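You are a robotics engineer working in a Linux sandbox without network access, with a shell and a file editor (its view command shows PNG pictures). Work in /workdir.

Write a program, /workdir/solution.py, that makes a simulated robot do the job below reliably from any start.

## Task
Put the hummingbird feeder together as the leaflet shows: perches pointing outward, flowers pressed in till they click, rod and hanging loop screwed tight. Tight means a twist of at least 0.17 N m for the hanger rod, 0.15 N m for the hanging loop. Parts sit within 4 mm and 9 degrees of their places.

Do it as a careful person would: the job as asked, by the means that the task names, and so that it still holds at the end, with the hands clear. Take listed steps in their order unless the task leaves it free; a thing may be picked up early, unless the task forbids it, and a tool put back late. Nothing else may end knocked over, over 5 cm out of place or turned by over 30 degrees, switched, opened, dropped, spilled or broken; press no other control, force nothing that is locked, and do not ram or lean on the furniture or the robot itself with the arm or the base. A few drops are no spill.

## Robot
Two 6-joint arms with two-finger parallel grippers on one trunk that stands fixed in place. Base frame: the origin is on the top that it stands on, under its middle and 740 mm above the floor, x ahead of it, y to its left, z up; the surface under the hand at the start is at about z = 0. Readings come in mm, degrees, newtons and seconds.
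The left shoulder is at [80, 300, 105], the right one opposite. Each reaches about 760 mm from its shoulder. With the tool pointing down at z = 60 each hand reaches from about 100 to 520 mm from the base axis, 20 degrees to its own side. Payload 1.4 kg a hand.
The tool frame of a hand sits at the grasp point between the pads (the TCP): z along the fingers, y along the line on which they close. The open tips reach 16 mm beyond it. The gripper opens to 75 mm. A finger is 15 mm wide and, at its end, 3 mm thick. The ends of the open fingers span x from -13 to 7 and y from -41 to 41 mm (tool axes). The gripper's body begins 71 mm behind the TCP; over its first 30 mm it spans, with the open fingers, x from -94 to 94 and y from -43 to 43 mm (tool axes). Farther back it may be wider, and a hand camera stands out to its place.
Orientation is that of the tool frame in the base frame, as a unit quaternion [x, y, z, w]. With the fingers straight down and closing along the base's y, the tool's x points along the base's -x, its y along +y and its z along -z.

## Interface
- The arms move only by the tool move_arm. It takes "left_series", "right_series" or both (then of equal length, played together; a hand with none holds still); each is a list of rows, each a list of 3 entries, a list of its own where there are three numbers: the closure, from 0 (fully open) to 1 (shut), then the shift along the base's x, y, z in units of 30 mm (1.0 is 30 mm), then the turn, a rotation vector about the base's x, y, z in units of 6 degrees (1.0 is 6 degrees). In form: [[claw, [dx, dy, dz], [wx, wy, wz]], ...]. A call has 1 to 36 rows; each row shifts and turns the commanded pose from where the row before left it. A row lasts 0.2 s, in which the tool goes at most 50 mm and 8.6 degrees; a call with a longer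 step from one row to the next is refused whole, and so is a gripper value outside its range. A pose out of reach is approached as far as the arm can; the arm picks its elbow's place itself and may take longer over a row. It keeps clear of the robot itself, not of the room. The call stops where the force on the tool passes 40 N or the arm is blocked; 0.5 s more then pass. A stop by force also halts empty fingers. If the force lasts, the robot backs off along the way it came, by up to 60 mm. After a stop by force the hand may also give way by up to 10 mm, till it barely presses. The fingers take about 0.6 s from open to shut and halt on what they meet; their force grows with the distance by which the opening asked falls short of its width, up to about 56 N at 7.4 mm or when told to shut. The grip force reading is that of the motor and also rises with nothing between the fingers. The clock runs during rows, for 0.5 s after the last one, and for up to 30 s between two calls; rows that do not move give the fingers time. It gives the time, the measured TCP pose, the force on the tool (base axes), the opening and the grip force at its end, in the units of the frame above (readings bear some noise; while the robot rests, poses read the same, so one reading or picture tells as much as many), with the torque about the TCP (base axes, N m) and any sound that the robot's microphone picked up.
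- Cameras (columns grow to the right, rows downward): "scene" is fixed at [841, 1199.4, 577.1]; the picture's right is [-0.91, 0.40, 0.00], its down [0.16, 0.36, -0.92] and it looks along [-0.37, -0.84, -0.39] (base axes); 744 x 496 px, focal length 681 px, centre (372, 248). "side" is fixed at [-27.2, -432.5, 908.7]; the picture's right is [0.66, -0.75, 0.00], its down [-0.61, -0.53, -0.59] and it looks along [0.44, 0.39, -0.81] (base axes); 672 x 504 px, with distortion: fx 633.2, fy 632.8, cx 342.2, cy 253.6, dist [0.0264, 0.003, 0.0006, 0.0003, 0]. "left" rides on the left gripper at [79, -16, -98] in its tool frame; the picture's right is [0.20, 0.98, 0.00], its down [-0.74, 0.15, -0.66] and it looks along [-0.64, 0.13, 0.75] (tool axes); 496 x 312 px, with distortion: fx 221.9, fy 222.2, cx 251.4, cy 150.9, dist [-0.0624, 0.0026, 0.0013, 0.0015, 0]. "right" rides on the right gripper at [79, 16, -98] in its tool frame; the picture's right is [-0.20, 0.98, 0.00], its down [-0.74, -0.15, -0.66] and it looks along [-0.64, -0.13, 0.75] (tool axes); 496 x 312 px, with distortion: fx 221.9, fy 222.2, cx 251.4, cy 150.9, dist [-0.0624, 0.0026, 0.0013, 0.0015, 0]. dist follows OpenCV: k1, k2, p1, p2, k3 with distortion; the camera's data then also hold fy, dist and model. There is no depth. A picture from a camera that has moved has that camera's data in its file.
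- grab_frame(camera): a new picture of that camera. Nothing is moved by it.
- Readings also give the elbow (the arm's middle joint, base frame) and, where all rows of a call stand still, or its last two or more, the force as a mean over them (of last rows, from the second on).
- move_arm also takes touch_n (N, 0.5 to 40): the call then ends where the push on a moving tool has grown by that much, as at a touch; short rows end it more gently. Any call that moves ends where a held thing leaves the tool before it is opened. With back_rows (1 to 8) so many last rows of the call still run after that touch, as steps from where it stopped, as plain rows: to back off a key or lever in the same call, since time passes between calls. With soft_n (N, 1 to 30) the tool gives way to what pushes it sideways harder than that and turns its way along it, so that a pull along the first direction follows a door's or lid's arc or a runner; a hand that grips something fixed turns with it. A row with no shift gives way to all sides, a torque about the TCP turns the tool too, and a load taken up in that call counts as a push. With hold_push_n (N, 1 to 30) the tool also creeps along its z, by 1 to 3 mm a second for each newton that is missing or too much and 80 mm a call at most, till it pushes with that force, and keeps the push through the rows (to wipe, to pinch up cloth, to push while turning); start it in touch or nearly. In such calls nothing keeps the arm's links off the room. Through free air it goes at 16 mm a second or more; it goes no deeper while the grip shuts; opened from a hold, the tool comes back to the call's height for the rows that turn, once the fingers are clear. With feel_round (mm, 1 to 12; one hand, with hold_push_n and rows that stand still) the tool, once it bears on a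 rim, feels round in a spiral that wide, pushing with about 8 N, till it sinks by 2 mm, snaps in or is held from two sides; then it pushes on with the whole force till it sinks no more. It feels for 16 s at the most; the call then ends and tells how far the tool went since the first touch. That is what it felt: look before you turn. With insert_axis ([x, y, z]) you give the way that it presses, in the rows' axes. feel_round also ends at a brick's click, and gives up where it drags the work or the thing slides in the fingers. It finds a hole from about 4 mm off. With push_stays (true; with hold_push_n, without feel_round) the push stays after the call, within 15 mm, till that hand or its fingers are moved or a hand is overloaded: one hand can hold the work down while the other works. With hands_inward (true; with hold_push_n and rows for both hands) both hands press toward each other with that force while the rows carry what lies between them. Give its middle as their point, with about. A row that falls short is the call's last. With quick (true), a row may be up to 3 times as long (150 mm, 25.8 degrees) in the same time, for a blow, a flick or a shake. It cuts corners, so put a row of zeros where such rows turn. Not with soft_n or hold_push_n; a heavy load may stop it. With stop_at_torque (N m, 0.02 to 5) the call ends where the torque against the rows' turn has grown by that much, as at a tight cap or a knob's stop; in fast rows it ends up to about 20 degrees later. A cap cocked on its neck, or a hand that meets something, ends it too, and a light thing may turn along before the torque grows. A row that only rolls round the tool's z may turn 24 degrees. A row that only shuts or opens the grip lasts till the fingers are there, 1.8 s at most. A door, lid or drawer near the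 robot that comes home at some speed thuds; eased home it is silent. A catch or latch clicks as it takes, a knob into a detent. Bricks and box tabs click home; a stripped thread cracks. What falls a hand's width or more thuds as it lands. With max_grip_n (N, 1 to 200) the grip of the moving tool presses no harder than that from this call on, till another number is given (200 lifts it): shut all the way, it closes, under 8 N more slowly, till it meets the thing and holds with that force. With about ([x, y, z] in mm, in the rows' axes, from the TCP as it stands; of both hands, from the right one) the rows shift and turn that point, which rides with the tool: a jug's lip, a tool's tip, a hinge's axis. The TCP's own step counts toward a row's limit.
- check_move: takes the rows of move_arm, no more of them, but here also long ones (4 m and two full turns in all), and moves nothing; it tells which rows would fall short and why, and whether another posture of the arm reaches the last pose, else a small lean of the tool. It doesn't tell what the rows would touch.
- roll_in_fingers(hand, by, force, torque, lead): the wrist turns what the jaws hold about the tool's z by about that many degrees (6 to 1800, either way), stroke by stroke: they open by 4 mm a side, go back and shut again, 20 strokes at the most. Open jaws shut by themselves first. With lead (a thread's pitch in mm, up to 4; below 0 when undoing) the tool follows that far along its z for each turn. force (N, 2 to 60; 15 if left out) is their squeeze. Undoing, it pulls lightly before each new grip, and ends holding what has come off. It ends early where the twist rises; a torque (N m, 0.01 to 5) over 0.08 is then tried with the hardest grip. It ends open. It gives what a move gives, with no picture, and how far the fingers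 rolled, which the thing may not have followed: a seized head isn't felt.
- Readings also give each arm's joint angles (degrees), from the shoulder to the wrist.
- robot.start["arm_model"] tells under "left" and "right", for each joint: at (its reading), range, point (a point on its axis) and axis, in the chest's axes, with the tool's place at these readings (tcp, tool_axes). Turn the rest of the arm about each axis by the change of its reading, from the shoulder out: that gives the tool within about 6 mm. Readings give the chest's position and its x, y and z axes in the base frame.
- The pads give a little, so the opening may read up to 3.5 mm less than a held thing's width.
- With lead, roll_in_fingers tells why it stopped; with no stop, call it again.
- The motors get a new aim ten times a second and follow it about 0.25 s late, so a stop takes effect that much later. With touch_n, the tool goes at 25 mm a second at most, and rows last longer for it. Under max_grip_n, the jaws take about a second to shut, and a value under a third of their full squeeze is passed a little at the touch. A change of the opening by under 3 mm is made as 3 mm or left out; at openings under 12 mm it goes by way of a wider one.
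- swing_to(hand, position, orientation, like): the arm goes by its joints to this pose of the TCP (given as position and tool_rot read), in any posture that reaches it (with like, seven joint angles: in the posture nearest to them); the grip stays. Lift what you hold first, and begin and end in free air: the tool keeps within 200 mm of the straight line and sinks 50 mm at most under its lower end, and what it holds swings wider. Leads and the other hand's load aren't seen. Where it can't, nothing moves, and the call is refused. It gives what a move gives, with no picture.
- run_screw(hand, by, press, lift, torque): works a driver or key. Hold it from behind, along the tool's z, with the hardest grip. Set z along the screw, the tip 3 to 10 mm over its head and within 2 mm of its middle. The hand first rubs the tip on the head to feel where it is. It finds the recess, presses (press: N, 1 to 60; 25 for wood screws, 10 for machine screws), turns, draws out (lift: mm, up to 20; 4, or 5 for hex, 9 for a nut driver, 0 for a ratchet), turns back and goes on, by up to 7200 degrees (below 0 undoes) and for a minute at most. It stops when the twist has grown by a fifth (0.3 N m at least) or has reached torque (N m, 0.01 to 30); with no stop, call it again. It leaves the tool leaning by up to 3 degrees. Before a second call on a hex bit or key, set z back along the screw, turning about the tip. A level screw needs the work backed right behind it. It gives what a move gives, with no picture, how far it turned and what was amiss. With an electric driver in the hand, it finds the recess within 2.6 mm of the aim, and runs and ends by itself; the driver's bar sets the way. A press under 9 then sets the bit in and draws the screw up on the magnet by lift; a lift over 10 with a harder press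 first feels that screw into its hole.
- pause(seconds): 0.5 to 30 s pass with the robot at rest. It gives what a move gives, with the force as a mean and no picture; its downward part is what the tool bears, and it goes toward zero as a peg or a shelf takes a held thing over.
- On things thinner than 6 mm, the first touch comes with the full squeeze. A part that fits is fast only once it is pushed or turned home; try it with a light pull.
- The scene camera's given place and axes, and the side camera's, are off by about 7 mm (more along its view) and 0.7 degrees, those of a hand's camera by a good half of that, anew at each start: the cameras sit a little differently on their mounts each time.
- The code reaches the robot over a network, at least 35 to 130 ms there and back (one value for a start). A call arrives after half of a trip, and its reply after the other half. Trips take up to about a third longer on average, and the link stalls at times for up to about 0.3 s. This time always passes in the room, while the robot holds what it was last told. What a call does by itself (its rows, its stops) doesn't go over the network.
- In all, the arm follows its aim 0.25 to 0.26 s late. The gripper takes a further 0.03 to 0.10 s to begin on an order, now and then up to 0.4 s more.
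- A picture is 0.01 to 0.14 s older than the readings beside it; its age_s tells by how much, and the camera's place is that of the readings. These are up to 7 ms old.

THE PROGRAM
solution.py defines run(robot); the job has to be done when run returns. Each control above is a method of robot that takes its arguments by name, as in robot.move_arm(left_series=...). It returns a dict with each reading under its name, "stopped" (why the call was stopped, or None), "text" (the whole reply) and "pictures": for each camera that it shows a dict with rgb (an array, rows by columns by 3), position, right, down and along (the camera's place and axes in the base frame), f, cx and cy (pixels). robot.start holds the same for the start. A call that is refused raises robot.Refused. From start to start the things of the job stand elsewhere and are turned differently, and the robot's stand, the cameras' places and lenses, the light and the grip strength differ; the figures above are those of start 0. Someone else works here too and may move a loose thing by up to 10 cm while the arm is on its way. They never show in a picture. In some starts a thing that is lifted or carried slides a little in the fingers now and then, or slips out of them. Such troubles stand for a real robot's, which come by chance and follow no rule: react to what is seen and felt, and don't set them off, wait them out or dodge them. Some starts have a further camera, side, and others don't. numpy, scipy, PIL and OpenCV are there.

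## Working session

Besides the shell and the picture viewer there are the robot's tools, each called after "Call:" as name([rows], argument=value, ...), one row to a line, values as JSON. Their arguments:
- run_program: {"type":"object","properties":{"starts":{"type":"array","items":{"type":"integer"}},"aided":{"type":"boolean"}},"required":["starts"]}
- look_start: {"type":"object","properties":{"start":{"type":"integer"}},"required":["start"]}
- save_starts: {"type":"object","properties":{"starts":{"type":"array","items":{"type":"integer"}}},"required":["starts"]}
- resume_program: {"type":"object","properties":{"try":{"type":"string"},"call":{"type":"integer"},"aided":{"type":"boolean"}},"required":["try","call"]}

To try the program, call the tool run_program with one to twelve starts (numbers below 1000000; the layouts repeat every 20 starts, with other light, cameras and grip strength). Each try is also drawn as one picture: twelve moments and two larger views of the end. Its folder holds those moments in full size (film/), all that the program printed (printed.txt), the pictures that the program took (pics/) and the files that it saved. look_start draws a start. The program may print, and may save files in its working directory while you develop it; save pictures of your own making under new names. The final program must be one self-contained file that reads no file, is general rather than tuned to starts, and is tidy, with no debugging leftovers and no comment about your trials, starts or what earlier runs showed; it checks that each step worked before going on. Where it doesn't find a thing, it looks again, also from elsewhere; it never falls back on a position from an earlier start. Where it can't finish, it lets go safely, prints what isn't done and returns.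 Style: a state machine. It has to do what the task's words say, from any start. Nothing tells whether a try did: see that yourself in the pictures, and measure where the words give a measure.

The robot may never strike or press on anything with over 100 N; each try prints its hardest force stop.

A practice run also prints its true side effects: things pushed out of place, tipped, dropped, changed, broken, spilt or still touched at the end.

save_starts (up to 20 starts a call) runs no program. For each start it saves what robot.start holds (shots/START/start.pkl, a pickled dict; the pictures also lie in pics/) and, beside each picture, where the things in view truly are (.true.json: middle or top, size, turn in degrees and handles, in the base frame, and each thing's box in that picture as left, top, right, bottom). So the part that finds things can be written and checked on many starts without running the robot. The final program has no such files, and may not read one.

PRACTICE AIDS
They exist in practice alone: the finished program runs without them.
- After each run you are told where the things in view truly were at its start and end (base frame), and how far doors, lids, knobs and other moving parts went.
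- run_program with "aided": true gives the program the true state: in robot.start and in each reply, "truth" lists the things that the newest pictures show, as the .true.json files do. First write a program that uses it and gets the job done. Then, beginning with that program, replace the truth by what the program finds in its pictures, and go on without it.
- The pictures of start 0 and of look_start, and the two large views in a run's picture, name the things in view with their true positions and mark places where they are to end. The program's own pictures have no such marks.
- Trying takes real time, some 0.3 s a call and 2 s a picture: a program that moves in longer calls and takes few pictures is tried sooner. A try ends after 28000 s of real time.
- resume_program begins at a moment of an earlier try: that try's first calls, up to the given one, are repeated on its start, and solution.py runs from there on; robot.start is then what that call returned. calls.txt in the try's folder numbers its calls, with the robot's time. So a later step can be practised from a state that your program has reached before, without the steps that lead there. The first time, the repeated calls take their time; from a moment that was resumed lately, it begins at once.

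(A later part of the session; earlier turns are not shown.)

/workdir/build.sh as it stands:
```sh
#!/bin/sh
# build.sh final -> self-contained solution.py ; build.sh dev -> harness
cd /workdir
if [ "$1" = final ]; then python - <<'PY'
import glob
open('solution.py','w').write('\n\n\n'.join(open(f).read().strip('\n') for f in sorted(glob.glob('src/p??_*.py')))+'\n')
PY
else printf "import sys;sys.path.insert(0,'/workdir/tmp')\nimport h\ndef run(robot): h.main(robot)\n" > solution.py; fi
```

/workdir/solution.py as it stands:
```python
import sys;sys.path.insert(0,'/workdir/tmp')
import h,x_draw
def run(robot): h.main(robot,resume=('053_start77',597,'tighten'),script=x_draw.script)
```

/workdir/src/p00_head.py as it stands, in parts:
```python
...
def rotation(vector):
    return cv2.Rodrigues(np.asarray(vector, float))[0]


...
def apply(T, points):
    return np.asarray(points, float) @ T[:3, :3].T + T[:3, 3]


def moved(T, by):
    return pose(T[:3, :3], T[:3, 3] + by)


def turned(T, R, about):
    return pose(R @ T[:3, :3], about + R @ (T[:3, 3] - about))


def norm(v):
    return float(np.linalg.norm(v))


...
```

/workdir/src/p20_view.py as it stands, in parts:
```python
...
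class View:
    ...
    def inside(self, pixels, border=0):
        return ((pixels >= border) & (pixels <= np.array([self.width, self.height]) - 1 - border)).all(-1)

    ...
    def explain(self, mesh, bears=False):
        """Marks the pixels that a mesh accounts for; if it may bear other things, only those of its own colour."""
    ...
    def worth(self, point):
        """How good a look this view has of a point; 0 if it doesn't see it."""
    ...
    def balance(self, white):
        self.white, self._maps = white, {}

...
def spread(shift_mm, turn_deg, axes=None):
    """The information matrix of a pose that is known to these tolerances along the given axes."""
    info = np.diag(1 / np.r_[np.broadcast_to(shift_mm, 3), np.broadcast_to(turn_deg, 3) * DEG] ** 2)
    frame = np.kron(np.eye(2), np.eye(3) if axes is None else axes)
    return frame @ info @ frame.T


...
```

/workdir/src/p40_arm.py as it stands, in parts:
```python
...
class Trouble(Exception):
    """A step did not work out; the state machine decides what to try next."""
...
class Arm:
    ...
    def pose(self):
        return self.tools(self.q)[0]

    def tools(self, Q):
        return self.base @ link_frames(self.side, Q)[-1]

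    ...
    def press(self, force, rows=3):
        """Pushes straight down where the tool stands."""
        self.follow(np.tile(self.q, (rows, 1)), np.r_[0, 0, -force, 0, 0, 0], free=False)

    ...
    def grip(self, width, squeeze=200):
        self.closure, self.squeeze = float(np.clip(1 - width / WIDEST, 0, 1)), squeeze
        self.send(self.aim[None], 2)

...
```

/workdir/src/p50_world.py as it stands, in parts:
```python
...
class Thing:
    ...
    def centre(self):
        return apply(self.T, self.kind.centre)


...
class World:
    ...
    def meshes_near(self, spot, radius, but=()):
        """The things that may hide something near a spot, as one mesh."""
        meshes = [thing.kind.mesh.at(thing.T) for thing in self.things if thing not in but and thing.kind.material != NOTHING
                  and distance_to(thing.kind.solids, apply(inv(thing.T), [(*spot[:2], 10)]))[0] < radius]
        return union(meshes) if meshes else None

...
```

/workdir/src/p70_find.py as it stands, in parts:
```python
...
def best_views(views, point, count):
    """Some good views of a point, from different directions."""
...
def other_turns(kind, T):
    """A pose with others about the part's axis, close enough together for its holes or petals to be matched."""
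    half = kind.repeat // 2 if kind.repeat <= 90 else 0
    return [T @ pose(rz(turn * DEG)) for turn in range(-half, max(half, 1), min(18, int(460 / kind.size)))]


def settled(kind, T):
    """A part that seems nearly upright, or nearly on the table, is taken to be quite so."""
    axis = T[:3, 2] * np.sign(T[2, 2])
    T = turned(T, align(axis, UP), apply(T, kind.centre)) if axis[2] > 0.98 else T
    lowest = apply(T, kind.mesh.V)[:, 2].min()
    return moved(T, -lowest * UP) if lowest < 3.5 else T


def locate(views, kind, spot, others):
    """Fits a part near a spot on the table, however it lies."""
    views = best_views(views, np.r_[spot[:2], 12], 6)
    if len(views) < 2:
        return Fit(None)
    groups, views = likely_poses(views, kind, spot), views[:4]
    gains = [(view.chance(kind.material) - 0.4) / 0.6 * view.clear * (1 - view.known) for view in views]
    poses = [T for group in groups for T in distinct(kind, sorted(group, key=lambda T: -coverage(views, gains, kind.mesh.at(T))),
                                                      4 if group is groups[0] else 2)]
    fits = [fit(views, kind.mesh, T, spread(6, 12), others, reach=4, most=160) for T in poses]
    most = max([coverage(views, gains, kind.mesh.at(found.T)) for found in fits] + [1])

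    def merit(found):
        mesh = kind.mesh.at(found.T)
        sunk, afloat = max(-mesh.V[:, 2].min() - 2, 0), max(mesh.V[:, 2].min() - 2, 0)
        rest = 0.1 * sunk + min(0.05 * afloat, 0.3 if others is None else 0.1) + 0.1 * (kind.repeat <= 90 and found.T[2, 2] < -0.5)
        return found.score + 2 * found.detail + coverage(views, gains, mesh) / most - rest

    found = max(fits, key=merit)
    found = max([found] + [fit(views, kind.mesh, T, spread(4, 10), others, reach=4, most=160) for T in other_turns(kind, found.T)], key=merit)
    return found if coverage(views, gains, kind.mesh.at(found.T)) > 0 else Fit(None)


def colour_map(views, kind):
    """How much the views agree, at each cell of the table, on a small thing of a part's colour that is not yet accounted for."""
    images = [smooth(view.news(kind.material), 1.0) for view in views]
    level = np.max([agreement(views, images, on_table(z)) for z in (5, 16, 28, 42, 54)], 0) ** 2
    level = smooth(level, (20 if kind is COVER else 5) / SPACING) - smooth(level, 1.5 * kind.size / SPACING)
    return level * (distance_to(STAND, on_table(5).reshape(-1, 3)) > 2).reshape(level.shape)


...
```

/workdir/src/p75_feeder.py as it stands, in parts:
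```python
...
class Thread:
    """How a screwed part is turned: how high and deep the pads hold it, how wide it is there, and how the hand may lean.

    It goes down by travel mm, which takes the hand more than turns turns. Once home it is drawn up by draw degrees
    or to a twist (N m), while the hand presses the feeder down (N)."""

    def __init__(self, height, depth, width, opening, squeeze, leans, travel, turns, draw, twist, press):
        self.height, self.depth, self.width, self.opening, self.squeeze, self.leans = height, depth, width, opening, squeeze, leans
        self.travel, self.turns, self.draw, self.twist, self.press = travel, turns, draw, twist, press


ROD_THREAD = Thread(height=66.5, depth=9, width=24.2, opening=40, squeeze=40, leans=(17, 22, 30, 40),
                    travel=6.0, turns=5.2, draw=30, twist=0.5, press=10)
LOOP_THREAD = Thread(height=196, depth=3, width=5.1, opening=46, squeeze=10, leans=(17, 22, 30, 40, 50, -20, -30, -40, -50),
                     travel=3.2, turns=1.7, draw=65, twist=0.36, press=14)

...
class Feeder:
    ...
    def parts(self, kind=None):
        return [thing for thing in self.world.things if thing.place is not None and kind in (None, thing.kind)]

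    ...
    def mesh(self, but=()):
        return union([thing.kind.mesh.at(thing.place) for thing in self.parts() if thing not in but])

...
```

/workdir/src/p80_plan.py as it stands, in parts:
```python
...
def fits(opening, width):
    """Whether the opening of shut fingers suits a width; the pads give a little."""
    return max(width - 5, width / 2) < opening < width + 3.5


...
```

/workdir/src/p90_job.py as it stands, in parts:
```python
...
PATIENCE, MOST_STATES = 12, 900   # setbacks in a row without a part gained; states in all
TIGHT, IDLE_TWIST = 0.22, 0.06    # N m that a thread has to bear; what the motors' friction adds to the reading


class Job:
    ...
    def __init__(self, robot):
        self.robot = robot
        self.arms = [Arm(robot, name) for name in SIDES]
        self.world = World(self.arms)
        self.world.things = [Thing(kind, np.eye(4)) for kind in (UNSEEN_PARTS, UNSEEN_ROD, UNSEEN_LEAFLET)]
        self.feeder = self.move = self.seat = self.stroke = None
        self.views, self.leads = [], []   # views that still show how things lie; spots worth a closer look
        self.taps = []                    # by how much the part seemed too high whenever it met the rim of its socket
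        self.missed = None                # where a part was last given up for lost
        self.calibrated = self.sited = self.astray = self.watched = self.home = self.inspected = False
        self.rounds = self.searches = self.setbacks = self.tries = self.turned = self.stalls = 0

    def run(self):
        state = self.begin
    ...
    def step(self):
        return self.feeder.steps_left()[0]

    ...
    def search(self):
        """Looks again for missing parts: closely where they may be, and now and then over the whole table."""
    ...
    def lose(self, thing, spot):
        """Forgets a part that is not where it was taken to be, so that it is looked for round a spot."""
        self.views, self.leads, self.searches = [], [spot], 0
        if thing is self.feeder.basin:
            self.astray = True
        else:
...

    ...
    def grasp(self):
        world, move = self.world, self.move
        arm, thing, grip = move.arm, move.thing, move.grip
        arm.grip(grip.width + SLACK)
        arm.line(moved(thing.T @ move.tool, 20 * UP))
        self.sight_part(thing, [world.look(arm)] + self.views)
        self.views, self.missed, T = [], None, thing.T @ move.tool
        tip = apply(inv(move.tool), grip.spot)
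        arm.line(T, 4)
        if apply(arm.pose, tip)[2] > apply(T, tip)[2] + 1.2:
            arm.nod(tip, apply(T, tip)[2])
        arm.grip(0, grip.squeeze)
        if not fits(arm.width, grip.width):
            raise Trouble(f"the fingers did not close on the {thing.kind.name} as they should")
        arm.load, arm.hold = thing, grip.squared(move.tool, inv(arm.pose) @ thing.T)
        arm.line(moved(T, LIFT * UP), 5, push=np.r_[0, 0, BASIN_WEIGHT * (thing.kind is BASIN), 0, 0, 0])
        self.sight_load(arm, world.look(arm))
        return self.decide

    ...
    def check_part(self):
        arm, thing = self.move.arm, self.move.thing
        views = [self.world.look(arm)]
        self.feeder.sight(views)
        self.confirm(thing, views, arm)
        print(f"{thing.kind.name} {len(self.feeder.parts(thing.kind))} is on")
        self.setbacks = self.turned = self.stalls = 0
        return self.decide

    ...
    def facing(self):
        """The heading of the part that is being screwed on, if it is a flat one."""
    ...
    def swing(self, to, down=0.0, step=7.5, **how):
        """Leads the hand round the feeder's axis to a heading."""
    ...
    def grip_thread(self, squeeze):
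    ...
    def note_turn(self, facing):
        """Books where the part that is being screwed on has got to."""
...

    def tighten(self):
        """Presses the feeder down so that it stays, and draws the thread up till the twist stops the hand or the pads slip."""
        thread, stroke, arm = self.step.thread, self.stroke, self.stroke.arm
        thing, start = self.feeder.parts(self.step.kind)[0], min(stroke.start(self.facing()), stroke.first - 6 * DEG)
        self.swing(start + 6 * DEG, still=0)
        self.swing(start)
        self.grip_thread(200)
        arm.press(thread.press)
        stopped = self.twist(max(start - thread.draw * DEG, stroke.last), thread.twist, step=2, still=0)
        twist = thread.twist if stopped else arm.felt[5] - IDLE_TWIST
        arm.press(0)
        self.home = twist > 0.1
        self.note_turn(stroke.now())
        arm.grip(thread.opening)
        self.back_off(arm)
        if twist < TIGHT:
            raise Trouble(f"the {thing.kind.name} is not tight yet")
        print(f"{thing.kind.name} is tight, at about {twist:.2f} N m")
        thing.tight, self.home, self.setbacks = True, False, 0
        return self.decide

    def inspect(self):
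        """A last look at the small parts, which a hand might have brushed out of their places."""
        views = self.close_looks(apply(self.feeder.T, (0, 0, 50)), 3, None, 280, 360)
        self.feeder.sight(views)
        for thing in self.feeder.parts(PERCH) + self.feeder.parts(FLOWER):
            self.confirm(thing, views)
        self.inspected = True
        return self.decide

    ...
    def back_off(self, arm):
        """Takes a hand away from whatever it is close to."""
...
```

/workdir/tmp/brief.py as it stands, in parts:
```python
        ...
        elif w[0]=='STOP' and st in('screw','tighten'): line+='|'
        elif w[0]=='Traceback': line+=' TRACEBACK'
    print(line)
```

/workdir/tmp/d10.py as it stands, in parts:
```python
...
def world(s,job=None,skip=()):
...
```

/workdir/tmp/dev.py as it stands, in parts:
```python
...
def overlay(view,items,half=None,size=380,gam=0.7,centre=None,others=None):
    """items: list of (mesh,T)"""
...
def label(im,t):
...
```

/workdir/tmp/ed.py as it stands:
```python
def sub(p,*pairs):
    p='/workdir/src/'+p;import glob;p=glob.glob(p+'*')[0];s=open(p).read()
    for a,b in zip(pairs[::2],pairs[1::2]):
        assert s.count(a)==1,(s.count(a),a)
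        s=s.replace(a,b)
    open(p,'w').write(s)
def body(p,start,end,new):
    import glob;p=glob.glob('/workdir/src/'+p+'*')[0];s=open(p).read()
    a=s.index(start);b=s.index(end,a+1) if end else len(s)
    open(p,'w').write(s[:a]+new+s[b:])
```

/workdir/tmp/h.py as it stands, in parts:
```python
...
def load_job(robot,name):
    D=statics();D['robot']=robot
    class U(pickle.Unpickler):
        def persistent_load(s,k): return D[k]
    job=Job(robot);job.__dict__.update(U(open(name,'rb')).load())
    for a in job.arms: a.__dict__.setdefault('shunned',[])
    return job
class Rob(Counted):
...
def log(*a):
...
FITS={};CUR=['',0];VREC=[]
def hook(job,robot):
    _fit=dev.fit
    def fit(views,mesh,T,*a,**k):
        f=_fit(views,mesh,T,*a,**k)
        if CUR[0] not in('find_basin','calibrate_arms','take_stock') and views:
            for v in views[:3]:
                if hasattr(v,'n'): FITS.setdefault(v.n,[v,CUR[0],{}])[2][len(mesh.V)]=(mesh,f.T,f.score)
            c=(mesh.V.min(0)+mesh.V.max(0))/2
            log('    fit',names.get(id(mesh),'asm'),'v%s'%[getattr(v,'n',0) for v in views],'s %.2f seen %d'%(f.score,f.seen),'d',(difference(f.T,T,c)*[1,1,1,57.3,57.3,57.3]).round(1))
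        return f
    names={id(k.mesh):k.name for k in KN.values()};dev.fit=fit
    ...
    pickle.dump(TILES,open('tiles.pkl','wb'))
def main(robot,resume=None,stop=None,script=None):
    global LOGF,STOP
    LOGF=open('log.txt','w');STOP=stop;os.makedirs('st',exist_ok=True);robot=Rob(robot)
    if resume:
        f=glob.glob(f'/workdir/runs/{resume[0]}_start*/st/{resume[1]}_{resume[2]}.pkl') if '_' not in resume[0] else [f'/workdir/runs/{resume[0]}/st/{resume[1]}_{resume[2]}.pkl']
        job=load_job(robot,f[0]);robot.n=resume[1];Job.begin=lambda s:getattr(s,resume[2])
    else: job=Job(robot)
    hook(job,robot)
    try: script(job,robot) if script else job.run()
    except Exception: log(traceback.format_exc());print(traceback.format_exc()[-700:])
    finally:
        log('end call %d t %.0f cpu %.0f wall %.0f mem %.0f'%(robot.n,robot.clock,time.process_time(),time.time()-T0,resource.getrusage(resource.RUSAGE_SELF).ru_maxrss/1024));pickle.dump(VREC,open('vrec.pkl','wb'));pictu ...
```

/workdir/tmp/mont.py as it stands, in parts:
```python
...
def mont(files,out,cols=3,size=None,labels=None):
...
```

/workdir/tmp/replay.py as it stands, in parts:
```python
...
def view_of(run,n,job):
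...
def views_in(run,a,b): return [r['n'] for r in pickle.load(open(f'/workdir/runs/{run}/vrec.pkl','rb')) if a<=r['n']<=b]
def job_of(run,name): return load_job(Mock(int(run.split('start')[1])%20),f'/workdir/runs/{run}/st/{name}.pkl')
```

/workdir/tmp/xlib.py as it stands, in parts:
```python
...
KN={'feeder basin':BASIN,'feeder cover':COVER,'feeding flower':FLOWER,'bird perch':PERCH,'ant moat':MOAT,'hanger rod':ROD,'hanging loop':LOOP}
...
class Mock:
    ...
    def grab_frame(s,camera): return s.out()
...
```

```bash
cd /workdir/tmp && python - <<'E'
from ed import *
body('p90','    def tighten(self):','    def inspect(self):','''    def tighten(self):
        """Presses the feeder down so that it stays, and draws the thread up bit by bit till the twist is ample or the pads slip."""
        thread, stroke, arm = self.step.thread, self.stroke, self.stroke.arm
        thing, start = self.feeder.parts(self.step.kind)[0], min(stroke.start(self.facing()), stroke.first - 6 * DEG)
        self.swing(start + 6 * DEG, still=0)
        self.swing(start)
        self.grip_thread(200)
        arm.press(thread.press)
        twist = 0.0
        for to in np.arange(start, max(start - thread.draw * DEG, stroke.last), -6 * DEG)[1:]:
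            if twist < AMPLE:
                twist = max(twist, AMPLE if self.twist(to, AMPLE, step=2, still=0) else arm.felt[5] - IDLE_TWIST)
        arm.press(0)
        self.home = twist > 0.1
        self.turned, self.draws = self.turned + (start - stroke.now()) / (2 * np.pi), self.draws + self.home
        self.note_turn(stroke.now())
        arm.grip(thread.opening)
        self.back_off(arm)
        if twist > TIGHT or (self.draws > 3 and twist > BARELY_TIGHT):
            print(f"{thing.kind.name} is tight, at about {twist:.2f} N m")
            thing.tight, self.home, self.setbacks = True, False, 0
        elif self.draws > 5:
            raise Trouble(f"the {thing.kind.name} does not get tight")
        return self.decide

''')
sub('p90','''TIGHT, IDLE_TWIST = 0.22, 0.06    # N m that a thread has to bear; what the motors' friction adds to the reading
''','''AMPLE, TIGHT, BARELY_TIGHT = 0.4, 0.27, 0.19   # N m: the twist aimed at; what will do; what will do if the pads keep slipping
IDLE_TWIST = 0.06                              # what the motors' friction adds to the reading
''','self.turned = self.stalls = 0\n\n    def run','self.turned = self.stalls = self.draws = 0\n\n    def run',
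'self.setbacks = self.turned = self.stalls = 0\n        return','self.setbacks = self.turned = self.stalls = self.draws = 0\n        return')
sub('p75','''Once home it is drawn up by draw degrees
    or to a twist (N m), while the hand presses the feeder down (N)."""''','''Once home it is drawn up by draw degrees
    at a time, while the hand presses the feeder down (N)."""''','draw, twist, press):','draw, press):','self.draw, self.twist, self.press = travel, turns, draw, twist, press','self.draw, self.press = travel, turns, draw, press',
'draw=30, twist=0.5, press=10','draw=32, press=10','draw=65, twist=0.36, press=14','draw=68, press=14')
s=open('h.py').read()
s=s.replace("    for a in job.arms: a.__dict__.setdefault('shunned',[])\n","    for a in job.arms: a.__dict__.setdefault('shunned',[])\n")
open('h.py','w').write(s)
E
cat > s17.py <<'E'
from replay import *
job=job_of('053_start98','256_choose_part')
for t in job.world.things: print(t.kind.name,t.centre.round(),t.T[2,:3].round(2))
E
python s17.py; grep -n "cover" ../runs/053_start98/log.txt | head
```

```text
basin [242. -30.  35.] [-0.01 -0.01  1.  ]
tray [391. 191.  11.] [ 0. -0.  1.]
board [ 467. -371.    6.] [ 0. -0.  1.]
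leaflet [611. -84. 133.] [-0. -0.  1.]
cover [ 228. -401.   10.] [-0. -0. -1.]
flower [490. 113.  10.] [-0. -0. -1.]
flower [282.  96.  10.] [-0. -0.  1.]
flower [298. 186.  10.] [-0. -0.  1.]
flower [468. 268.  10.] [-0. -0.  1.]
moat [ 327. -226.   10.] [-0. -0.  1.]
rod [ 468. -311.   66.] [-0.  0.  1.]
perch [338.  -1.  25.] [-0.01 -0.01  1.  ]
perch [ 270. -126.   26.] [ 0.01 -0.01  1.  ]
perch [146. -58.  26.] [0.01 0.01 1.  ]
loop [ 554. -391.    8.] [ 0.16  0.97 -0.18]
perch [214.  67.  25.] [-0.01  0.01  1.  ]
218:  TROUBLE there is no way to take the cover
219:recover call 256 t 602
226:  plan cover [ 228. -401.   10.] [0. 0. 1.] right mount w 33.5 cost 1.0 tilts 7 7 to [242. -30.  35.]
229:    fit cover v[269] s 0.95 seen 634 d [-0.  -0.2  0.9  0.4  0.1  0.1]
233:    fit cover v[272, 269] s 0.98 seen 1411 d [-0.2  0.8  1.3  0.3 -0.1 -0. ]
238:    fit cover v[277] s 0.94 seen 838 d [ 0.  -0.4  1.4 -0.  -0.1 -0. ]
241:    fit cover v[279] s 0.94 seen 827 d [ 0.2 -0.2  0.7  0.2  0.  -0.1]
246:    fit cover v[282] s 0.96 seen 834 d [ 0.  -0.1  0.5  0.1 -0.1 -0. ]
250:    fit cover v[286] s 0.96 seen 835 d [-0.  -0.1  0.3  0.1 -0.   0. ]
254:    fit cover v[293] s 0.94 seen 834 d [ 0.  -0.   0.1  0.   0.  -0. ]
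```

```bash
cd /workdir/tmp && python brief.py 053_start98 | cut -c1-150 | head -20; cat > s18.py <<'E'
from replay import *
import dev
run='053_start98';job=job_of(run,'256_choose_part');W=job.world
st=sorted(int(os.path.basename(f).split('_')[0]) for f in glob.glob(f'/workdir/runs/{run}/st/*'));print(st[:6])
V=[view_of(run,n,job) for n in views_in(run,0,st[0])]
for v in V:
    v.balance([a for a in job.arms if a.side==v.arm.side][0].white)
W.things=[t for t in W.things if t.kind in(TRAY,BOARD,LEAFLET)];W.explain(V)
spot=np.array([228,-401.]);B=best_views(V,np.r_[spot,12],6);print([v.n for v in B],[round(v.worth(np.r_[spot,12]),2) for v in B])
f=locate(V,COVER,spot,None);print(f.T[:3,3],f.T[2,:3],f.score,f.detail)
ims=[]
for T in (pose(rz(19*DEG),(228,-401,0)),pose(rz(19*DEG)@rx(np.pi),(228,-401,19.4))):
    g=max((fit(B[:4],COVER.mesh,t,spread(6,12),None,reach=4,most=160) for t in other_turns(COVER,T)),key=lambda g:g.score);print(g.T[:3,3],g.T[2,:3],g.score,g.detail)
    ims+=[label(overlay(v,[(COVER.mesh,g.T)],size=300),v.n) for v in B[:4]]
mont(ims,'o.png',4)
E
python s18.py
```

```text
== 053_start98
 S
78 basin r lay w14 c3.5 t14/14:
100 perch l mount w13.3 c2.2 t21/14: Lh[12.7] p3=2.0
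126 perch l mount w13.3 c2.6 t22/15: Lhh[9.8] p3=2.4
158 perch l mount w13.3 c3.3 t7/29: Lh[9.5] p3=1.9
182 perch l lay w13.3 c9.5 t14/14:
185 perch l lay w13.3 c7.9 t30/29: S
210 perch r mount w13.3 c2.1 t22/15: Lhhh[15.1]~15.1h[11.4] p3=1.8 !!(there is no way to take the cover @256) R S
266 cover r mount w33.5 c1.0 t7/7: Lhhh[11.9] p3=1.7
300 flower l mount w30 c1.2 t7/7: Lhhh[5.0] p3=-0.1 p9=0.0 p16=-0.1h <snap> P10
347 flower l mount w30 c1.3 t7/7: Lh[3.3] p3=0.8 p9=0.3 <snap> p16=-0.2
372 flower l mount w30 c1.6 t14/15: Lh[2.8] p3=2.9 p9=1.1 <snap> p16=0.9
397 flower l lay w8 c46.8 t37/57: S
420 flower l lay w30 c34.6 t15/33: S
442 flower l mount w30 c2.9 t18/22: Lhh[6.3] p3=1.9 <snap> p9=0.3
481 rod r mount w5.5 c1.9 t22/22: Lh[1.3] p3=1.7 Tss|ss|s|s| 16:-0.02 11:0.03 -19:0.08 !!(the rod is not tight yet @540) R Tssssssssssssssssssssss| 17
675 moat r mount w49.4 c1.8 t22/22: LWh[24.8] p3=0.0
703 loop r lay w19.7 c39.3 t21/19: S
729 loop l mount w19.7 c9.1 t43/60: LWhh[7.7]hh[7.8]hh[7.8]hh[2.4] p3=-0.0 Tsssssss| -42:-0.05 -47:0.02| {rod-basin 272 loop-rod 349 basin 15} I end c
[71, 78, 78, 81, 89, 100]
[48, 9, 60, 28, 66] [0.52, 0.49, 0.31, 0.41, 0.32]
[ 227.63 -400.36    1.69] [-0.01  0.    1.  ] 0.9136759320452309 0.3763906575527997
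[ 227.62 -400.36    1.66] [-0.01  0.    1.  ] 0.918185715111352 0.3683031543577729
[ 225.06 -396.46   15.77] [-0.05 -0.02 -1.  ] 0.6340928137749924 -0.022697229817393243
```

```bash
cd /workdir/tmp && cat > s19.py <<'E'
from replay import *
import dev
run='053_start98'
for nm in sorted(os.listdir(f'/workdir/runs/{run}/st'),key=lambda s:int(s.split('_')[0]))[:3]:
    job=job_of(run,nm[:-4]);print(nm,[(t.centre.round(1),t.T[2,:3].round(2)) for t in job.world.all(COVER)])
job=job_of(run,'71_search');W=job.world
V=[view_of(run,n,job) for n in views_in(run,0,71)]
W.things=[t for t in W.things if t.kind in(BASIN,TRAY,BOARD,LEAFLET)];W.explain(V)
level=colour_map(V,COVER);spot=TABLE[np.unravel_index(level.argmax(),level.shape)];print(spot,level.max())
_fit=dev.fit
def f2(*a,**k):
    g=_fit(*a,**k);print('  from',a[2][:3,3].round(),a[2][2,:3].round(2),'->',g.T[:3,3].round(1),g.T[2,:3].round(2),round(g.score,2),round(g.detail,2));return g
dev.fit=f2
f=locate(V,COVER,spot,W.meshes_near(spot,COVER.size+20));print(f.T[:3,3],f.T[2,:3],f.score,f.detail)
E
python s19.py; head -12 ../runs/053_start98/log.txt
```

```text
71_search.pkl [(array([ 227.8, -401.3,    9.7]), array([-0., -0., -1.]))]
78_approach.pkl [(array([ 227.8, -401.3,    9.7]), array([-0., -0., -1.]))]
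78_choose_site.pkl [(array([ 227.8, -401.3,    9.7]), array([-0., -0., -1.]))]
[ 228. -364.] 0.6311361294411049
  from [ 223. -395.   22.] [ 0.16  0.03 -0.99] -> [ 227.6 -401.2    7.3] [ 0.01  0.01 -1.  ] 0.94 0.1
  from [ 241. -389.    0.] [-0. -0.  1.] -> [ 236.9 -393.1   -1.9] [0.02 0.11 0.99] 0.22 -0.06
  from [ 240. -356.   37.] [-0.03 -0.42 -0.91] -> [ 237.8 -351.6   41.2] [ 0.01 -0.43 -0.9 ] 0.17 -0.05
  from [ 223. -368.   46.] [-0.47 -0.4   0.79] -> [ 221.  -365.6   46.2] [-0.45 -0.36  0.82] 0.19 -0.06
  from [ 241. -389.    0.] [-0. -0.  1.] -> [ 236.9 -393.1   -1.9] [0.02 0.11 0.99] 0.22 -0.06
  from [ 234. -377.   19.] [ 0.  0. -1.] -> [ 233.  -385.1   15. ] [ 0.01  0.03 -1.  ] 0.22 -0.05
  from [ 228. -401.    7.] [-0.    0.01 -1.  ] -> [ 228.  -401.4    6.5] [-0.01  0.01 -1.  ] 0.96 0.11
  from [ 228. -401.    7.] [-0.    0.01 -1.  ] -> [ 227.9 -401.3    6.7] [-0.01  0.01 -1.  ] 0.98 0.11
  from [ 228. -401.    7.] [ 0.    0.01 -1.  ] -> [ 227.9 -401.4    6.5] [-0.01  0.01 -1.  ] 0.97 0.11
  from [ 228. -401.    7.] [ 0.    0.01 -1.  ] -> [ 228.  -401.4    6.6] [-0.    0.01 -1.  ] 0.98 0.11
  from [ 228. -401.    7.] [ 0.    0.01 -1.  ] -> [ 228.  -401.4    6.6] [-0.    0.01 -1.  ] 0.98 0.11
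  from [ 228. -401.    7.] [ 0.01  0.01 -1.  ] -> [ 227.8 -401.3    6.8] [-0.    0.01 -1.  ] 0.97 0.11
  from [ 228. -401.    7.] [ 0.01  0.01 -1.  ] -> [ 227.8 -401.4    6.8] [ 0.    0.01 -1.  ] 0.98 0.11
  from [ 228. -401.    7.] [ 0.01  0.01 -1.  ] -> [ 227.9 -401.4    6.7] [ 0.    0.01 -1.  ] 0.98 0.11
  from [ 228. -401.    7.] [ 0.01  0.01 -1.  ] -> [ 227.9 -401.4    6.8] [ 0.    0.01 -1.  ] 0.99 0.11
  from [ 228. -401.    7.] [ 0.01  0.01 -1.  ] -> [ 227.9 -401.4    6.7] [ 0.    0.01 -1.  ] 0.99 0.12
  from [ 228. -401.    7.] [ 0.01  0.01 -1.  ] -> [ 227.9 -401.4    6.6] [ 0.    0.01 -1.  ] 0.98 0.11
  from [ 228. -401.    7.] [ 0.01  0.01 -1.  ] -> [ 227.9 -401.4    6.7] [ 0.01  0.01 -1.  ] 0.98 0.11
  from [ 228. -401.    7.] [ 0.01  0.01 -1.  ] -> [ 228.  -401.3    6.7] [ 0.    0.01 -1.  ] 0.98 0.1
  from [ 228. -401.    7.] [ 0.01  0.   -1.  ] -> [ 227.9 -401.4    6.7] [ 0.01  0.01 -1.  ] 0.98 0.1
  from [ 228. -401.    7.] [ 0.01  0.   -1.  ] -> [ 227.8 -401.3    6.7] [ 0.01  0.01 -1.  ] 0.98 0.11
[ 227.87 -401.37    6.73] [ 0.    0.01 -1.  ] 0.991284257928618 0.11782759567463524
begin call 0 t 0
   grip 75 -> 75.0 g 0.1
   grip 75 -> 75.0 g 0.0
find_basin call 4 t 4
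calibrate_arms call 33 t 84
  cpu 4
take_stock call 71 t 187
  stock [('loop', 0)] leads [array([ 540., -380.])]
  cpu 23
search call 71 t 187
take_stock call 78 t 232
  stock [] leads []
```

```bash
cd /workdir/tmp && python - <<'E'
from ed import *
sub('p70','''    found = max(fits, key=merit)
    found = max([found] + [fit(views, kind.mesh, T, spread(4, 10), others, reach=4, most=160) for T in other_turns(kind, found.T)], key=merit)
''','''    found = max(fits, key=merit)
    for rivals in (upturned, other_turns):
        found = max([found] + [fit(views, kind.mesh, T, spread(4, 10), others, reach=4, most=160) for T in rivals(kind, found.T)], key=merit)
''','''def settled(kind, T):''','''def upturned(kind, T):
    """The pose of a level part the other way up, in a list; an empty list if it is not level."""
    other = turned(T, rotation(np.pi * T[:3, 0]), apply(T, kind.centre))
    return [moved(other, -min(apply(other, kind.mesh.V)[:, 2].min(), 0) * UP)] * int(abs(T[2, 2]) > 0.95)


def settled(kind, T):''','(20 if kind is COVER else 5)','(32 if kind is COVER else 5)')
sub('p90','''        if not fits(arm.width, grip.width):
            raise Trouble(f"the fingers did not''','''        if not fits(arm.width, grip.width):
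            self.lose(thing, thing.centre)
            raise Trouble(f"the fingers did not''')
E
python s19.py | grep -v "from \[ 228"; cat d8.py | head -40
```

```text
71_search.pkl [(array([ 227.8, -401.3,    9.7]), array([-0., -0., -1.]))]
78_approach.pkl [(array([ 227.8, -401.3,    9.7]), array([-0., -0., -1.]))]
78_choose_site.pkl [(array([ 227.8, -401.3,    9.7]), array([-0., -0., -1.]))]
[ 228. -372.] 0.5318978373260456
  from [ 234. -397.    0.] [-0. -0.  1.] -> [ 228.7 -402.2   -1.1] [0.01 0.   1.  ] 0.75 0.15
  from [ 233. -380.   23.] [-0.14 -0.19 -0.97] -> [ 229.3 -397.5    8. ] [-0.01 -0.07 -1.  ] 0.56 0.0
  from [ 224. -394.   35.] [ 0.28  0.27 -0.92] -> [ 226.1 -399.2   20.3] [ 0.17  0.13 -0.98] 0.52 0.01
  from [ 220. -349.   37.] [-0.21  0.45  0.87] -> [ 217.3 -349.6   37. ] [-0.26  0.43  0.87] 0.21 -0.02
  from [ 234. -397.    0.] [-0. -0.  1.] -> [ 228.7 -402.2   -1.1] [0.01 0.   1.  ] 0.75 0.15
  from [ 229. -402.   20.] [ 0.01 -0.   -1.  ] -> [ 228.3 -402.5    9.9] [-0.02 -0.   -1.  ] 0.6 -0.05
  from [ 229. -402.   -1.] [0.   0.01 1.  ] -> [ 228.5 -402.2   -1.1] [0.   0.01 1.  ] 0.67 0.1
  from [ 229. -402.   -1.] [0.   0.01 1.  ] -> [ 228.6 -402.3   -1.1] [0.   0.01 1.  ] 0.67 0.11
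  from [ 229. -402.   -1.] [0.01 0.01 1.  ] -> [ 228.6 -402.3   -1.1] [0.01 0.01 1.  ] 0.64 0.1
  from [ 229. -402.   -1.] [0.01 0.01 1.  ] -> [ 228.6 -402.1   -1.1] [0.01 0.01 1.  ] 0.68 0.11
  from [ 229. -402.   -1.] [0.01 0.01 1.  ] -> [ 228.6 -402.2   -1.1] [0.01 0.01 1.  ] 0.69 0.12
  from [ 229. -402.   -1.] [0.01 0.01 1.  ] -> [ 228.6 -402.2   -1.1] [0.01 0.01 1.  ] 0.69 0.12
  from [ 229. -402.   -1.] [0.01 0.01 1.  ] -> [ 228.6 -402.3   -1.1] [0.01 0.01 1.  ] 0.72 0.14
  from [ 229. -402.   -1.] [0.01 0.01 1.  ] -> [ 228.7 -402.2   -1. ] [0.01 0.   1.  ] 0.76 0.18
  from [ 229. -402.   -1.] [0.01 0.   1.  ] -> [ 228.6 -402.2   -1. ] [0.01 0.   1.  ] 0.76 0.18
  from [ 229. -402.   -1.] [0.01 0.   1.  ] -> [ 228.5 -402.3   -1. ] [0.01 0.   1.  ] 0.91 0.29
  from [ 229. -402.   -1.] [0.01 0.   1.  ] -> [ 228.5 -402.3   -1. ] [0.01 0.   1.  ] 0.91 0.29
  from [ 229. -402.   -1.] [0.01 0.   1.  ] -> [ 228.6 -402.2   -1. ] [0.01 0.   1.  ] 0.76 0.18
  from [ 229. -402.   -1.] [ 0.01 -0.    1.  ] -> [ 228.5 -402.3   -1.1] [0.01 0.   1.  ] 0.73 0.17
  from [ 229. -402.   -1.] [ 0.01 -0.    1.  ] -> [ 228.5 -402.2   -1.1] [0.01 0.   1.  ] 0.72 0.15
  from [ 229. -402.   -1.] [ 0.01 -0.    1.  ] -> [ 228.5 -402.2   -1.1] [ 0.01 -0.    1.  ] 0.68 0.1
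[ 228.5  -402.33   -1.  ] [0.01 0.   1.  ] 0.9077417896802094 0.29476568891990773
from rlib import *
def furnish(job):
    W=job.world;W.things=[job.basin]
    for v in job.views: v.explain(BASIN.mesh.at(job.basin.T))
    for k,p,tu in FURNISHINGS:
        sc,T=find_furnishing(job.views,k,p,tu)
        f=fit(best_views(job.views,apply(T,k.centre*[1,1,.3]),8),k.mesh,T,spread((6,6,.01),(.01,.01,3)),reach=8)
        W.things.append(Thing(k,f.T))
        for v in job.views: v.explain(k.mesh.at(f.T))
def terr(s,k,T):
    L=[t for t in layout(s) if KN.get(t['name']) is k];c=apply(T,TC[k.name]);t=min(L,key=lambda t:norm(c-t['centre']))
    return '%.0fmm t%.0f/%.0f'%(norm(c-t['centre']),np.arccos(np.clip(T[2,2],-1,1))/DEG,t['tilt'])
if __name__=='__main__':
  _loc=locate;LOG=[]
  import dev
  def locate(*a):
    f=_loc(*a);LOG.append(f);return f
  dev.locate=locate
  for s in map(int,sys.argv[1:]):
    job=replay(s);furnish(job);W=job.world;t0=time.time();bad=[];low=[];tries=0
    for k,n in ((COVER,1),(FLOWER,4),(MOAT,1),(ROD,1),(LOOP,1),(PERCH,4)):
        LOG.clear();R=find_parts(W,job.views,k,n);tries+=len(LOG)-n
        L=[t for t in layout(s) if KN.get(t['name']) is k];ok=True
        for t in L:
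            r=min(R,key=lambda r:norm(apply(r.T,TC[k.name])-t['centre'])) if R else None
            if r is None or norm(apply(r.T,TC[k.name])-t['centre'])>5.5 or abs(np.arccos(np.clip(r.T[2,2],-1,1))/DEG-t['tilt'])>8: ok=False
        if not ok: bad.append(k.name+': '+' | '.join('s%.2f d%.2f f%.2f %s'%(f.score,f.detail,f.fill,terr(s,k,f.T)) for f in LOG if f.T is not None))
        low+=[(f.score,k.name) for f in LOG if any(f.T is r.T for r in R)]
    pickle.dump([(t.kind.name,t.T) for t in W.things],open(f'world{s}.pkl','wb'))
    print(s,'%.0fs'%(time.time()-t0),'extra',tries,'low %.2f %s'%min(low),*['\n    '+b for b in bad],flush=True)
```

```bash
cd /workdir/runs && python - <<'E'
import glob,re
n=0
for d in sorted(glob.glob('04[2-9]_*')+glob.glob('05[0-3]_*')):
    try: L=open(d+'/log.txt').read().split('\n')
    except: 
        print(d,[l for l in open(d+'/printed.txt').read().split('\n') if 'left the' in l or 'not as' in l]);continue
    n+=1;kind=st='';out=[];lifts=0
    for i,l in enumerate(L):
        w=l.split()
        if not w: continue
        if w[0]=='plan': kind=w[1]
        if l[0]!=' ' and len(w)>2 and w[1]=='call': st=w[0];lifts+=st=='grasp'
        if w[0]=='STOP' and 'left the tool' in l: out.append(f'DROP {kind} {st} lift#{lifts} '+re.search(r'row \d+',l)[0])
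        if w[0]=='heard' and 'snap' not in l: out.append('heard '+' '.join(w[1:]))
        if w[0]=='TROUBLE' and ('not as it' in l or 'slipped' in l or 'not where' in l or 'not seen' in l): out.append(f'{st}#{lifts}:'+' '.join(w[1:]))
    print(d,lifts,out)
E
```

```text
042_start0 19 ['heard thud']
042_start1 15 ['DROP loop lay_down lift#14 row 5', 'enter#15:the loop is not seen well in the fingers']
042_start2 16 ['grasp#2:the perch is not as it was seen']
043_start0 0 []
044_start0 20 ['grasp#5:the perch is not as it was seen']
044_start1 15 []
044_start3 6 ['DROP basin grasp lift#1 row 9', 'approach#6:the perch is not as it was seen', 'approach#6:the perch is not as it was seen', 'approach#6:the perch is not as it was seen', 'approach#6:the perch is not as it was seen', 'approach#6:the perch is not as it was seen', 'approach#6:the perch is not as it was seen', 'approach#6:the perch is not as it was seen', 'approach#6:the perch is not as it was seen']
044_start4 15 ['approach#6:the flower is not as it was seen', 'enter#10:the feeder is not where it was', 'enter#10:the flower is not seen well in the fingers', 'line_up#11:the flower is not seen well in the fingers', 'heard thud, thud', 'heard thud']
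044_start5 29 ['approach#4:the perch is not as it was seen', 'heard thud, thud', 'heard thud', 'take_thread#14:the feeder is not where it was']
044_start7 5 ['approach#5:the perch is not as it was seen', 'approach#5:the perch is not as it was seen', 'approach#5:the perch is not as it was seen']
045_start5 0 []
046_start5 0 ['heard thud, thud, thud']
047_start5 0 []
048_start12 15 ['line_up#11:the flower is not seen well in the fingers']
048_start13 17 ['enter#12:the flower is not seen well in the fingers', 'DROP loop lay_down lift#16 row 27']
048_start14 19 ['approach#5:the perch is not as it was seen', 'DROP cover grasp lift#9 row 9', 'DROP flower line_up lift#12 row 5']
048_start17 14 []
048_start2 14 []
048_start8 18 []
049_start10 13 []
049_start3 15 ['approach#5:the perch is not as it was seen']
049_start4 15 ['approach#0:the basin is not as it was seen', 'approach#8:the flower is not as it was seen']
049_start5 18 []
049_start7 15 []
049_start9 17 ['approach#7:the flower is not as it was seen']
050_start4 0 ['approach#0:the flower is not as it was seen']
051_start26 ['approach: the basin is not as it was seen', 'line_up: the right arm was stopped: stopped in row 9 (right hand): the held thing left the tool; the commanded pose is now the measured one']
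051_start31 ['approach: the perch is not as it was seen', 'grasp: the cover is not as it was seen']
051_start36 []
051_start38 ['grasp: the right arm was stopped: stopped in row 9 (right hand): the held thing left the tool; the commanded pose is now the measured one']
051_start39 ['approach: the basin is not as it was seen']
051_start55 ['approach: the basin is not as it was seen', 'approach: the loop is not as it was seen']
052_start21 17 []
052_start36 3 []
052_start40 21 ['grasp#13:the flower is not as it was seen']
052_start42 15 ['approach#13:the moat is not as it was seen']
052_start63 14 []
052_start64 15 []
053_start21 15 []
053_start36 17 ['grasp#8:the flower is not as it was seen', 'DROP loop line_up lift#15 row 7']
053_start42 13 ['approach#10:the rod is not as it was seen']
053_start63 17 ['DROP perch lay_down lift#4 row 6', 'grasp#12:the flower is not as it was seen']
053_start77 15 ['DROP flower grasp lift#10 row 7']
053_start98 17 []
```

```bash
cd /workdir/tmp
cat > drops.py <<'E'
# dev only: lets go of a carried part on purpose, to practise the recovery
from h import *
PLAN={}
def install(robot,plan=None):
    s=int(os.getcwd().split('start')[-1]);todo=dict(plan or PLAN.get(s,{}))
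    _follow=Arm.follow;_travel=Arm.travel;inside=[0]
    def travel(arm,corners):
        inside[0]=1
        try: _travel(arm,corners)
        finally: inside[0]=0
    def follow(arm,path,*a,**k):
        if inside[0] and arm.load is not None and arm.load.kind.name in todo and CUR[0]=='line_up':
            share=todo.pop(arm.load.kind.name);P=arm.tools(np.array(path))[:,:3,3]
            d=np.r_[0,np.cumsum(np.linalg.norm(np.diff(P,axis=0),axis=1))]
            n=int(np.searchsorted(d,share*d[-1] if share<=1 else d[-1]-share))+1
            _follow(arm,path[:n]);sq=arm.squeeze;arm.grip(min(arm.width+25,75));arm.grip(0,sq)
            robot.grab_frame(camera='scene');log('  LETGO',arm.load.kind.name,share,arm.pose[:3,3].round(),[(t['centre'],t['tilt']) for t in robot.truth if KN.get(t['name']) is arm.load.kind])
            raise Trouble('let go on purpose')
        return _follow(arm,path,*a,**k)
    Arm.follow=follow;Arm.travel=travel
PLAN.update({
 101:dict(rod=0.0,perch=1.0),
 102:dict(rod=0.5,flower=1.0),
 103:dict(rod=1.0,perch=70),
 104:dict(cover=0.5,moat=1.0,loop=1.0),
 105:dict(cover=1.0,flower=40,moat=50),
 106:dict(cover=80,moat=0.5,loop=40),
})
E
python - <<'E'
s=open('h.py').read()
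s=s.replace("    hook(job,robot)\n","    hook(job,robot)\n    import drops;drops.install(robot,plan)\n").replace("def main(robot,resume=None,stop=None,script=None):","def main(robot,resume=None,stop=None,script=None,plan=None):")
open('h.py','w').write(s)
s=open('brief.py').read()
s=s.replace("        elif w[0]=='Traceback'","        elif w[0]=='LETGO': line+=' '+l.strip()\n        elif w[0]=='Traceback'")
open('brief.py','w').write(s)
E
cd .. && ./build.sh dev && cd tmp && python -c "import drops"
```

```text
(no output)
```

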